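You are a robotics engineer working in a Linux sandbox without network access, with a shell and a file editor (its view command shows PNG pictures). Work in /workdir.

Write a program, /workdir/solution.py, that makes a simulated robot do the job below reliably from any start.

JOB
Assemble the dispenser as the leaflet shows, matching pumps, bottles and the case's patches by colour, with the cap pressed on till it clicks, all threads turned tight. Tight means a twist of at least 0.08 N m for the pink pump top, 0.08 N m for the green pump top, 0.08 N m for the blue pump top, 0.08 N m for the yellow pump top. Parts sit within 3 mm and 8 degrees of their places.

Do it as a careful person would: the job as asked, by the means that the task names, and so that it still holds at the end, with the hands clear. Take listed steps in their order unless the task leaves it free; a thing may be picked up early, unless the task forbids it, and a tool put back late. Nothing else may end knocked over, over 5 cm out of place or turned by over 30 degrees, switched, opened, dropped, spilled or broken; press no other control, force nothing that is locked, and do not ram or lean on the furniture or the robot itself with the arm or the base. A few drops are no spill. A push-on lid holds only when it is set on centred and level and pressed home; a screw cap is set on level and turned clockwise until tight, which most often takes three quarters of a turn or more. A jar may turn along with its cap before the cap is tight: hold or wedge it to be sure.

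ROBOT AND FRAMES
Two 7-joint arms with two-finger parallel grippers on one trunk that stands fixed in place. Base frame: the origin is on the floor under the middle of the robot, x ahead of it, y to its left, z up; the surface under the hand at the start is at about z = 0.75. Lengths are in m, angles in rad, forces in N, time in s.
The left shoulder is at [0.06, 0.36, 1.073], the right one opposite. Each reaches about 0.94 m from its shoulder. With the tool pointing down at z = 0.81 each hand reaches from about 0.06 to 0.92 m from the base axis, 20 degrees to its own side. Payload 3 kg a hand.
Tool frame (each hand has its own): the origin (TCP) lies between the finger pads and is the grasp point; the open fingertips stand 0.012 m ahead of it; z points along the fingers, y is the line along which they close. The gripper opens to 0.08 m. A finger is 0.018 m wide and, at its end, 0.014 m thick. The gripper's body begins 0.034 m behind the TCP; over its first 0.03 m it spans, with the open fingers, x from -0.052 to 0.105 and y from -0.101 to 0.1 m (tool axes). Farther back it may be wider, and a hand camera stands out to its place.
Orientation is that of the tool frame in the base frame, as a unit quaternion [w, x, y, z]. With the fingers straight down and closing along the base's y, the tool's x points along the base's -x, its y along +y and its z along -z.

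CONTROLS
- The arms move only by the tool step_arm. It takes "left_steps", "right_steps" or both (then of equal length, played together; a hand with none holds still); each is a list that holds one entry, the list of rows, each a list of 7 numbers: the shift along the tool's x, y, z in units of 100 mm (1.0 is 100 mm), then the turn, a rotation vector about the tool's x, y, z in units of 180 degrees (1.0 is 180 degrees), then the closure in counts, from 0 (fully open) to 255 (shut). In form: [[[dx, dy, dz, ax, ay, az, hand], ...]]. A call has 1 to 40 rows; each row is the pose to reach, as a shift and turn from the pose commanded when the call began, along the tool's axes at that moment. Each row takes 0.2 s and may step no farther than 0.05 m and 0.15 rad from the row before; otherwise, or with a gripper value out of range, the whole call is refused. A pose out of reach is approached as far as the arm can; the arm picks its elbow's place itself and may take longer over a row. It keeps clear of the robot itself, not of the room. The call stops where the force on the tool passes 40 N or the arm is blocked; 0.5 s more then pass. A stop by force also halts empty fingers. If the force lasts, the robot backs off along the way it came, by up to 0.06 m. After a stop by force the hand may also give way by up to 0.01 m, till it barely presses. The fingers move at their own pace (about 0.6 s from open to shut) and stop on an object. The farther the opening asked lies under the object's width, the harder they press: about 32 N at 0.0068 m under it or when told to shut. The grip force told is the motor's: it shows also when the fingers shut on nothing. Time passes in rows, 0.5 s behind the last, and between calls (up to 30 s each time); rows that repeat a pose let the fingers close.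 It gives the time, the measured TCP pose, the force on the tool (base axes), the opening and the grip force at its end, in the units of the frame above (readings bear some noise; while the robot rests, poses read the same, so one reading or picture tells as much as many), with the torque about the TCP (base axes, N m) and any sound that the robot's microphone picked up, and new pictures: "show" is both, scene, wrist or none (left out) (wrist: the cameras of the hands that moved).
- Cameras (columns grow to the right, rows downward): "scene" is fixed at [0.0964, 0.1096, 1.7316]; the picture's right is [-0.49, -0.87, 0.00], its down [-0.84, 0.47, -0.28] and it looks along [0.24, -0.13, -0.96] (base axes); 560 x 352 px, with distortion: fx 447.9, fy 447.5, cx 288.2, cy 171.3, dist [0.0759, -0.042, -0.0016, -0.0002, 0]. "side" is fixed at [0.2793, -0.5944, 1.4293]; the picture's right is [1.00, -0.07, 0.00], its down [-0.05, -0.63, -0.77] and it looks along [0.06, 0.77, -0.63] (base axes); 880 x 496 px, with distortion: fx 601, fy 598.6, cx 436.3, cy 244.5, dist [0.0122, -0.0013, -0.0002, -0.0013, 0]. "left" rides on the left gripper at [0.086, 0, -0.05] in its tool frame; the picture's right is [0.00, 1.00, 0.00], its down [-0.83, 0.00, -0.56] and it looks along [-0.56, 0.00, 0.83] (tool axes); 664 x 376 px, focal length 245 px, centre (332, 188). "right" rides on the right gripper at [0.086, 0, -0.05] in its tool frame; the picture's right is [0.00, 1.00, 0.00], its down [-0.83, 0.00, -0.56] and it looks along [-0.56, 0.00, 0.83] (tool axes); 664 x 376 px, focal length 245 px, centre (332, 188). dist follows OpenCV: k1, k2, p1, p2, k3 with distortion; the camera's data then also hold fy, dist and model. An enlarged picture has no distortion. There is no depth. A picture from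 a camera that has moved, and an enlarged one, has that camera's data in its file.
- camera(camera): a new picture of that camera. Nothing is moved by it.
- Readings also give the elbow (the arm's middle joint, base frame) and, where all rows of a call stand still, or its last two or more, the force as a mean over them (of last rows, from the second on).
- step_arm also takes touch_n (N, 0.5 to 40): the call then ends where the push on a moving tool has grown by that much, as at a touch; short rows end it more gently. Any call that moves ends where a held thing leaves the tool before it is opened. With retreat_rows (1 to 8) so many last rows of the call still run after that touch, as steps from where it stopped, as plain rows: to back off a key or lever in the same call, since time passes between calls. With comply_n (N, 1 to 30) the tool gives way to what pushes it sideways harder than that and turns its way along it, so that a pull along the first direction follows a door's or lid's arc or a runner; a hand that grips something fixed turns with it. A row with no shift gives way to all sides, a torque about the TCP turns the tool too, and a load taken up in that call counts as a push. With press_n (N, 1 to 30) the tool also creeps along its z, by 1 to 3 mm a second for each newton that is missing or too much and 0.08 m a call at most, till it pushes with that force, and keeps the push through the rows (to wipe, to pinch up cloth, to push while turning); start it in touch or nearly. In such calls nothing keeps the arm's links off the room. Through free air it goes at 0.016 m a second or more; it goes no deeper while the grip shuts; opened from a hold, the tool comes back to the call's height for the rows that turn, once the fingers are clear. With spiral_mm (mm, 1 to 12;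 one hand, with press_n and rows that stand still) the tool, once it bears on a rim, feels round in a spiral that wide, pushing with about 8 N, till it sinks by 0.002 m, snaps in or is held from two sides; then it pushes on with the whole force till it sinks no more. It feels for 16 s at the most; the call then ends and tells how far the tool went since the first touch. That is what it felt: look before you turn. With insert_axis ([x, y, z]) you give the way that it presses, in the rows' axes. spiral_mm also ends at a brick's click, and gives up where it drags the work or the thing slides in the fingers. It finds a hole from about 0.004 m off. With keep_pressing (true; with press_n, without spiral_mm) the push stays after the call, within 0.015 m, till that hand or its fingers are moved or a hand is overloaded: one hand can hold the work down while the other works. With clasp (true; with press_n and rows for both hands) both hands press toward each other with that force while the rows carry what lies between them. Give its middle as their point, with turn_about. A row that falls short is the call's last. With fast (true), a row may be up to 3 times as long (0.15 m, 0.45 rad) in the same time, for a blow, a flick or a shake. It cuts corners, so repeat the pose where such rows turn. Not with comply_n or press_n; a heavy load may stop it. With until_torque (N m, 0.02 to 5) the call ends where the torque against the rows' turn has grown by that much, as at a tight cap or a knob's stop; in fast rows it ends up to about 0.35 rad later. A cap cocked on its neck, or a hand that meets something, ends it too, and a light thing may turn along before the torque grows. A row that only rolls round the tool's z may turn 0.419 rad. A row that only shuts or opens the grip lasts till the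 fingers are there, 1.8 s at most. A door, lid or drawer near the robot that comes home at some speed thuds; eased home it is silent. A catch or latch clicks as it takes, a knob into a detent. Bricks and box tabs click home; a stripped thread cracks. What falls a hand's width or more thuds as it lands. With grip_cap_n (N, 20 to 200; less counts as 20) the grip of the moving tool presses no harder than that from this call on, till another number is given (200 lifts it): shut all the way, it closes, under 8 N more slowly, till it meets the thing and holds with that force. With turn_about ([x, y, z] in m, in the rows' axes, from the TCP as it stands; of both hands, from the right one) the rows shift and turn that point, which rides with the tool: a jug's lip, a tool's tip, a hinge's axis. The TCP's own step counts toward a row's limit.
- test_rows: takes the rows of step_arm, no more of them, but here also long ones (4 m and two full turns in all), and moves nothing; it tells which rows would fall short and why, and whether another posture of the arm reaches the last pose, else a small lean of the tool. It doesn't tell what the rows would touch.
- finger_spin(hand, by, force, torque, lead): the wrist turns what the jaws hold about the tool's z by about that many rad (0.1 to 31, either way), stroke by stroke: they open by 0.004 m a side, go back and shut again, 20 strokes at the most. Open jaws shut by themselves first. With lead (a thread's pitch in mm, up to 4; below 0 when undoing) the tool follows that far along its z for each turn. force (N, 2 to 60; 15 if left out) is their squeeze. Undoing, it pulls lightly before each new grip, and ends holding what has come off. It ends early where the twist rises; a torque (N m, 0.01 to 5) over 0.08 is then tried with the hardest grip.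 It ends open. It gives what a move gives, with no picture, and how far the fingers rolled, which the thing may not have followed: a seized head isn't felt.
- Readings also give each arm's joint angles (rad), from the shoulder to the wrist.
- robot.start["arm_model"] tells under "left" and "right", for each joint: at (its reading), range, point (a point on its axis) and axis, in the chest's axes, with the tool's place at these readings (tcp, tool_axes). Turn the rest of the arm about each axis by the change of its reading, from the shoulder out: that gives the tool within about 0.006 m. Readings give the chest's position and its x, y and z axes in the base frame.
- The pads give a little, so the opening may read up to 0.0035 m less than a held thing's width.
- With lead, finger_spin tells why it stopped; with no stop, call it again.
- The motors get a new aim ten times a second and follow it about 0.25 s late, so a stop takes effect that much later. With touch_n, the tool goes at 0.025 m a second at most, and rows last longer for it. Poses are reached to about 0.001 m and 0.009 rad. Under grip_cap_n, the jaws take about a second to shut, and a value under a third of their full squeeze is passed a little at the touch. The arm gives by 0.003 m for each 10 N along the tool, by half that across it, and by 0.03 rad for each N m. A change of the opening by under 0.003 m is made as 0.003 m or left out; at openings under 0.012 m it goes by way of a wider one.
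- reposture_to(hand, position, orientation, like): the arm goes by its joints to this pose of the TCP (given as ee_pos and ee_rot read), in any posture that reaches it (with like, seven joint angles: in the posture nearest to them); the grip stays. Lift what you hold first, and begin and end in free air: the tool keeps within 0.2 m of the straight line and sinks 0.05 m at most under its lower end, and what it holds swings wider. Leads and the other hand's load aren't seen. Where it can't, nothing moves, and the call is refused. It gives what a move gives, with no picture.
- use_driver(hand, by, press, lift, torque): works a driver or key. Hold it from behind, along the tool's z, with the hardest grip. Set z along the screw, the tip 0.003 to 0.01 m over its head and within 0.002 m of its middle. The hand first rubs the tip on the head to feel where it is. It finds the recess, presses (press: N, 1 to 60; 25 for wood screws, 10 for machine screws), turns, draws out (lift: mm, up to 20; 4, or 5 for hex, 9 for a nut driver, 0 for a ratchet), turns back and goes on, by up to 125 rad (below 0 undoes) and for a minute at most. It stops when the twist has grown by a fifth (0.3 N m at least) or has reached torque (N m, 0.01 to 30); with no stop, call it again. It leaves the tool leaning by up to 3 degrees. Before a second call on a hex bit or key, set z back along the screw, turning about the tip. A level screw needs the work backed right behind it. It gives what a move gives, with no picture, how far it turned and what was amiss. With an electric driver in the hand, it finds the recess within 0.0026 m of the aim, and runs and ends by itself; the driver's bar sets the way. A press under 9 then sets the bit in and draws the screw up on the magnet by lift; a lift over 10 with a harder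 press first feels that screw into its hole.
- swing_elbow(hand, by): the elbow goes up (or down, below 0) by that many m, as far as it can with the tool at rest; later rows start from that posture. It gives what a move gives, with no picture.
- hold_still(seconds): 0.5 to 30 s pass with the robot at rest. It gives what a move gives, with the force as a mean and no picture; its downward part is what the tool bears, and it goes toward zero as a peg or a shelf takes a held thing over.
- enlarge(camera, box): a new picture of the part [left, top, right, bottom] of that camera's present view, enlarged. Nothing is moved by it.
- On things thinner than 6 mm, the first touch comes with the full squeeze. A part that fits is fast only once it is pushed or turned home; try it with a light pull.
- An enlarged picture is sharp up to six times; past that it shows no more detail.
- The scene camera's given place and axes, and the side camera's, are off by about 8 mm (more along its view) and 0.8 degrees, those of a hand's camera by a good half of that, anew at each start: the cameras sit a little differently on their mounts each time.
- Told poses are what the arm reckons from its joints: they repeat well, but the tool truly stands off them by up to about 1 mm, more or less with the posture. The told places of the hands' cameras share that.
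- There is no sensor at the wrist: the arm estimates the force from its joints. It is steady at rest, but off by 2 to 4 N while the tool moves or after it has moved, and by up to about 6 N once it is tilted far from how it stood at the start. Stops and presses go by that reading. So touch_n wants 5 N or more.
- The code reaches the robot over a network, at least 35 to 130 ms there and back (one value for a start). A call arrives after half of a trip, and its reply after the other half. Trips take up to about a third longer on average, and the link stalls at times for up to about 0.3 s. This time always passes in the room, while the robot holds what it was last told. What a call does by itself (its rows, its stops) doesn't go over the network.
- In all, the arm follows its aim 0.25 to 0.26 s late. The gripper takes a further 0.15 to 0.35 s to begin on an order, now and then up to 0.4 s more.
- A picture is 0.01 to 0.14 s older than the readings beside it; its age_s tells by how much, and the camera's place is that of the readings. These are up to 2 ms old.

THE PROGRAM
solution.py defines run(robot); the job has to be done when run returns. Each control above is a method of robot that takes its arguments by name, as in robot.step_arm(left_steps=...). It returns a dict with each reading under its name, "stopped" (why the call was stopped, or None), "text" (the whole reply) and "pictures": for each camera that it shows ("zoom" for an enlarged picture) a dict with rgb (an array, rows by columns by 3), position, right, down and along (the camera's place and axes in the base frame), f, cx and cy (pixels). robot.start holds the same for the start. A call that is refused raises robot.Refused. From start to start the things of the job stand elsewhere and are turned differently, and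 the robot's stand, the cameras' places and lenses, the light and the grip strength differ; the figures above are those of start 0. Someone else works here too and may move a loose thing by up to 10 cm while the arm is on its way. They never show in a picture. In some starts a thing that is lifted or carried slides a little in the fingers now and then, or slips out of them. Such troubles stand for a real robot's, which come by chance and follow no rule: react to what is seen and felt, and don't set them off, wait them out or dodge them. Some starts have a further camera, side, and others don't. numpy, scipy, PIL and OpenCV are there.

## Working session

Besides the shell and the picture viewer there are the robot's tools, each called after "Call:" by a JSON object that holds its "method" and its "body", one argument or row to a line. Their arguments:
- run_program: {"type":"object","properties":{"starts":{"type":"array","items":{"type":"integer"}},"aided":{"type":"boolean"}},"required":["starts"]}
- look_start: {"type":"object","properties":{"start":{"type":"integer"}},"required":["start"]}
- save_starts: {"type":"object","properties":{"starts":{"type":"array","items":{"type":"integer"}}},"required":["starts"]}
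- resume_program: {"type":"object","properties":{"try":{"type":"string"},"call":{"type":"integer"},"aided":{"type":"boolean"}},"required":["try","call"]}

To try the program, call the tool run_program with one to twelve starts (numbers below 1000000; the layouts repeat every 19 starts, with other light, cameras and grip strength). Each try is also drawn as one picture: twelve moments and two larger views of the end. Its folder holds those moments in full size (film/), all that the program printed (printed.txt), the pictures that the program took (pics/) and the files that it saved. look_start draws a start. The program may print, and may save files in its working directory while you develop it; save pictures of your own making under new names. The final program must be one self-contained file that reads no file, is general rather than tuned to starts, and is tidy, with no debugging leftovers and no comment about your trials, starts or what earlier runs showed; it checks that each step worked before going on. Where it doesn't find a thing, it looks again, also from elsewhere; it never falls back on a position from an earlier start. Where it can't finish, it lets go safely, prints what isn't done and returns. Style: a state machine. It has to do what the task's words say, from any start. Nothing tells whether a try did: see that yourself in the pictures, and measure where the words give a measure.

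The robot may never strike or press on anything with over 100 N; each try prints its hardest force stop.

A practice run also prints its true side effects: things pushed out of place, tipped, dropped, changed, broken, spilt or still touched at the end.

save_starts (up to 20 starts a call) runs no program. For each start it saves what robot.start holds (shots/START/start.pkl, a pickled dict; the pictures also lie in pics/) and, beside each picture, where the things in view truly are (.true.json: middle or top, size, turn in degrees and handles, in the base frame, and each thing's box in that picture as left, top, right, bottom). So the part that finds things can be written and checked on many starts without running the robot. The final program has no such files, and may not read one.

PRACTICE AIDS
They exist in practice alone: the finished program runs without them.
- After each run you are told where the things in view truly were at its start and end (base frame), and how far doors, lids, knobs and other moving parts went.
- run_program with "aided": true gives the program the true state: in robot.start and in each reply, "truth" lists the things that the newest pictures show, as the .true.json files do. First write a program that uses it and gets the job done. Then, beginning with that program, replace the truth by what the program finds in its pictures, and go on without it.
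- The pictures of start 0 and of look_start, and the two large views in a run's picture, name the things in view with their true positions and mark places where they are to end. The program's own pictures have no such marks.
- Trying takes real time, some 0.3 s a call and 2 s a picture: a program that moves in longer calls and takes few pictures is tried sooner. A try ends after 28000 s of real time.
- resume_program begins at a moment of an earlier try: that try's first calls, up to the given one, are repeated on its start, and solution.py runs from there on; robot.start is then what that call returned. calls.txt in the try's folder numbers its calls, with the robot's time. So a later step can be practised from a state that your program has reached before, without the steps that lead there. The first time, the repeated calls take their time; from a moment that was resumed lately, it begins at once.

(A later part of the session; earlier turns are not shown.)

View /tmp/a.png

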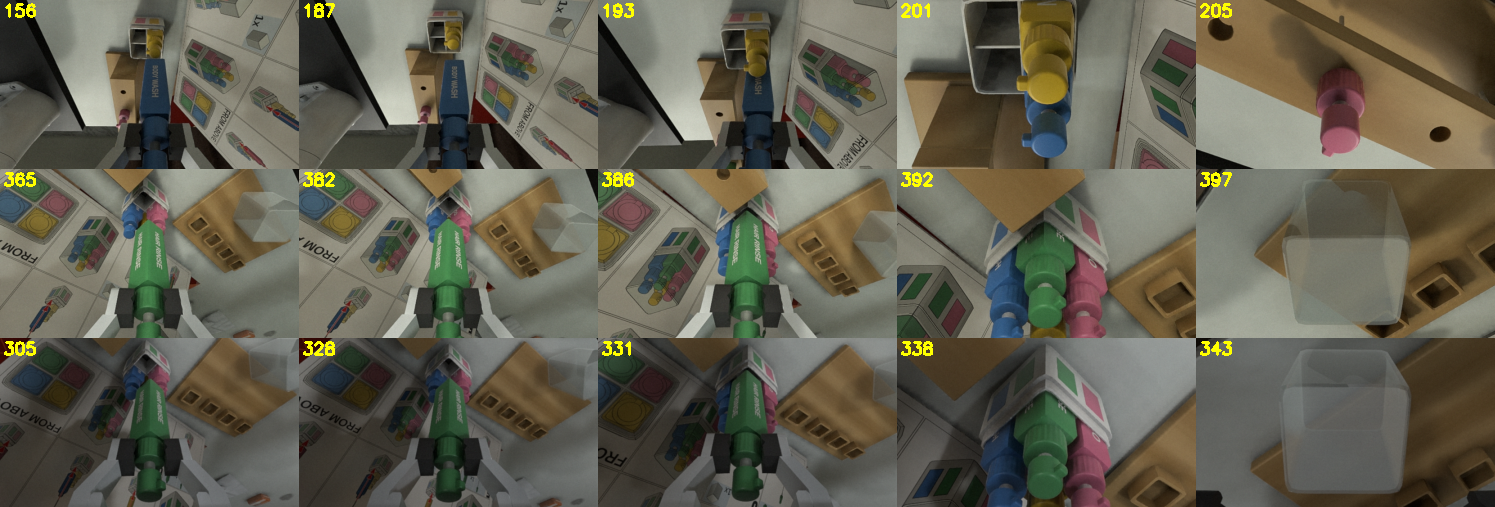

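View /tmp/b.png

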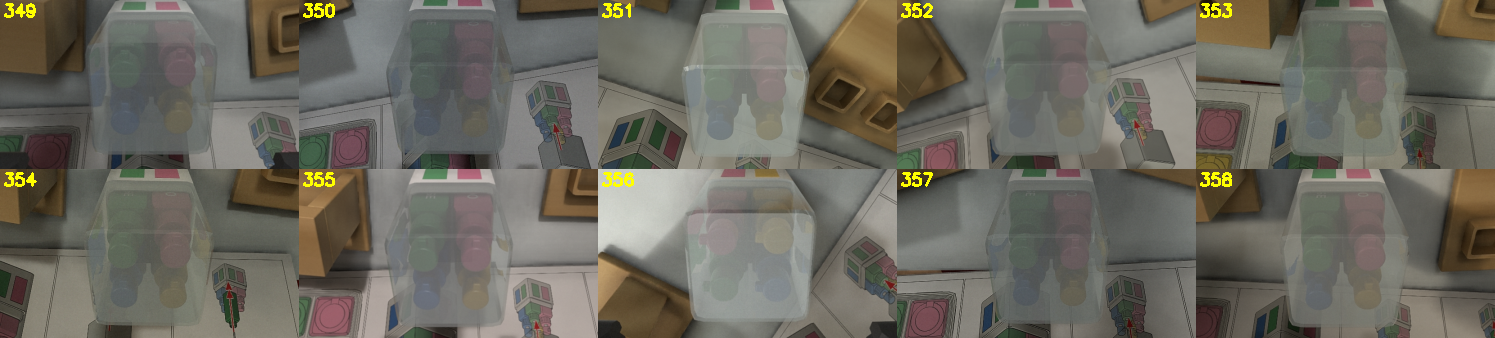

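```bash
cd /workdir && cmp solution.py dev/final_v5.py && echo same && python -m py_compile solution.py && wc -l solution.py && grep -nE "open\(|truth|pickle|imwrite|\.save\(" solution.py | head
```

```text
same
2190 solution.py
```

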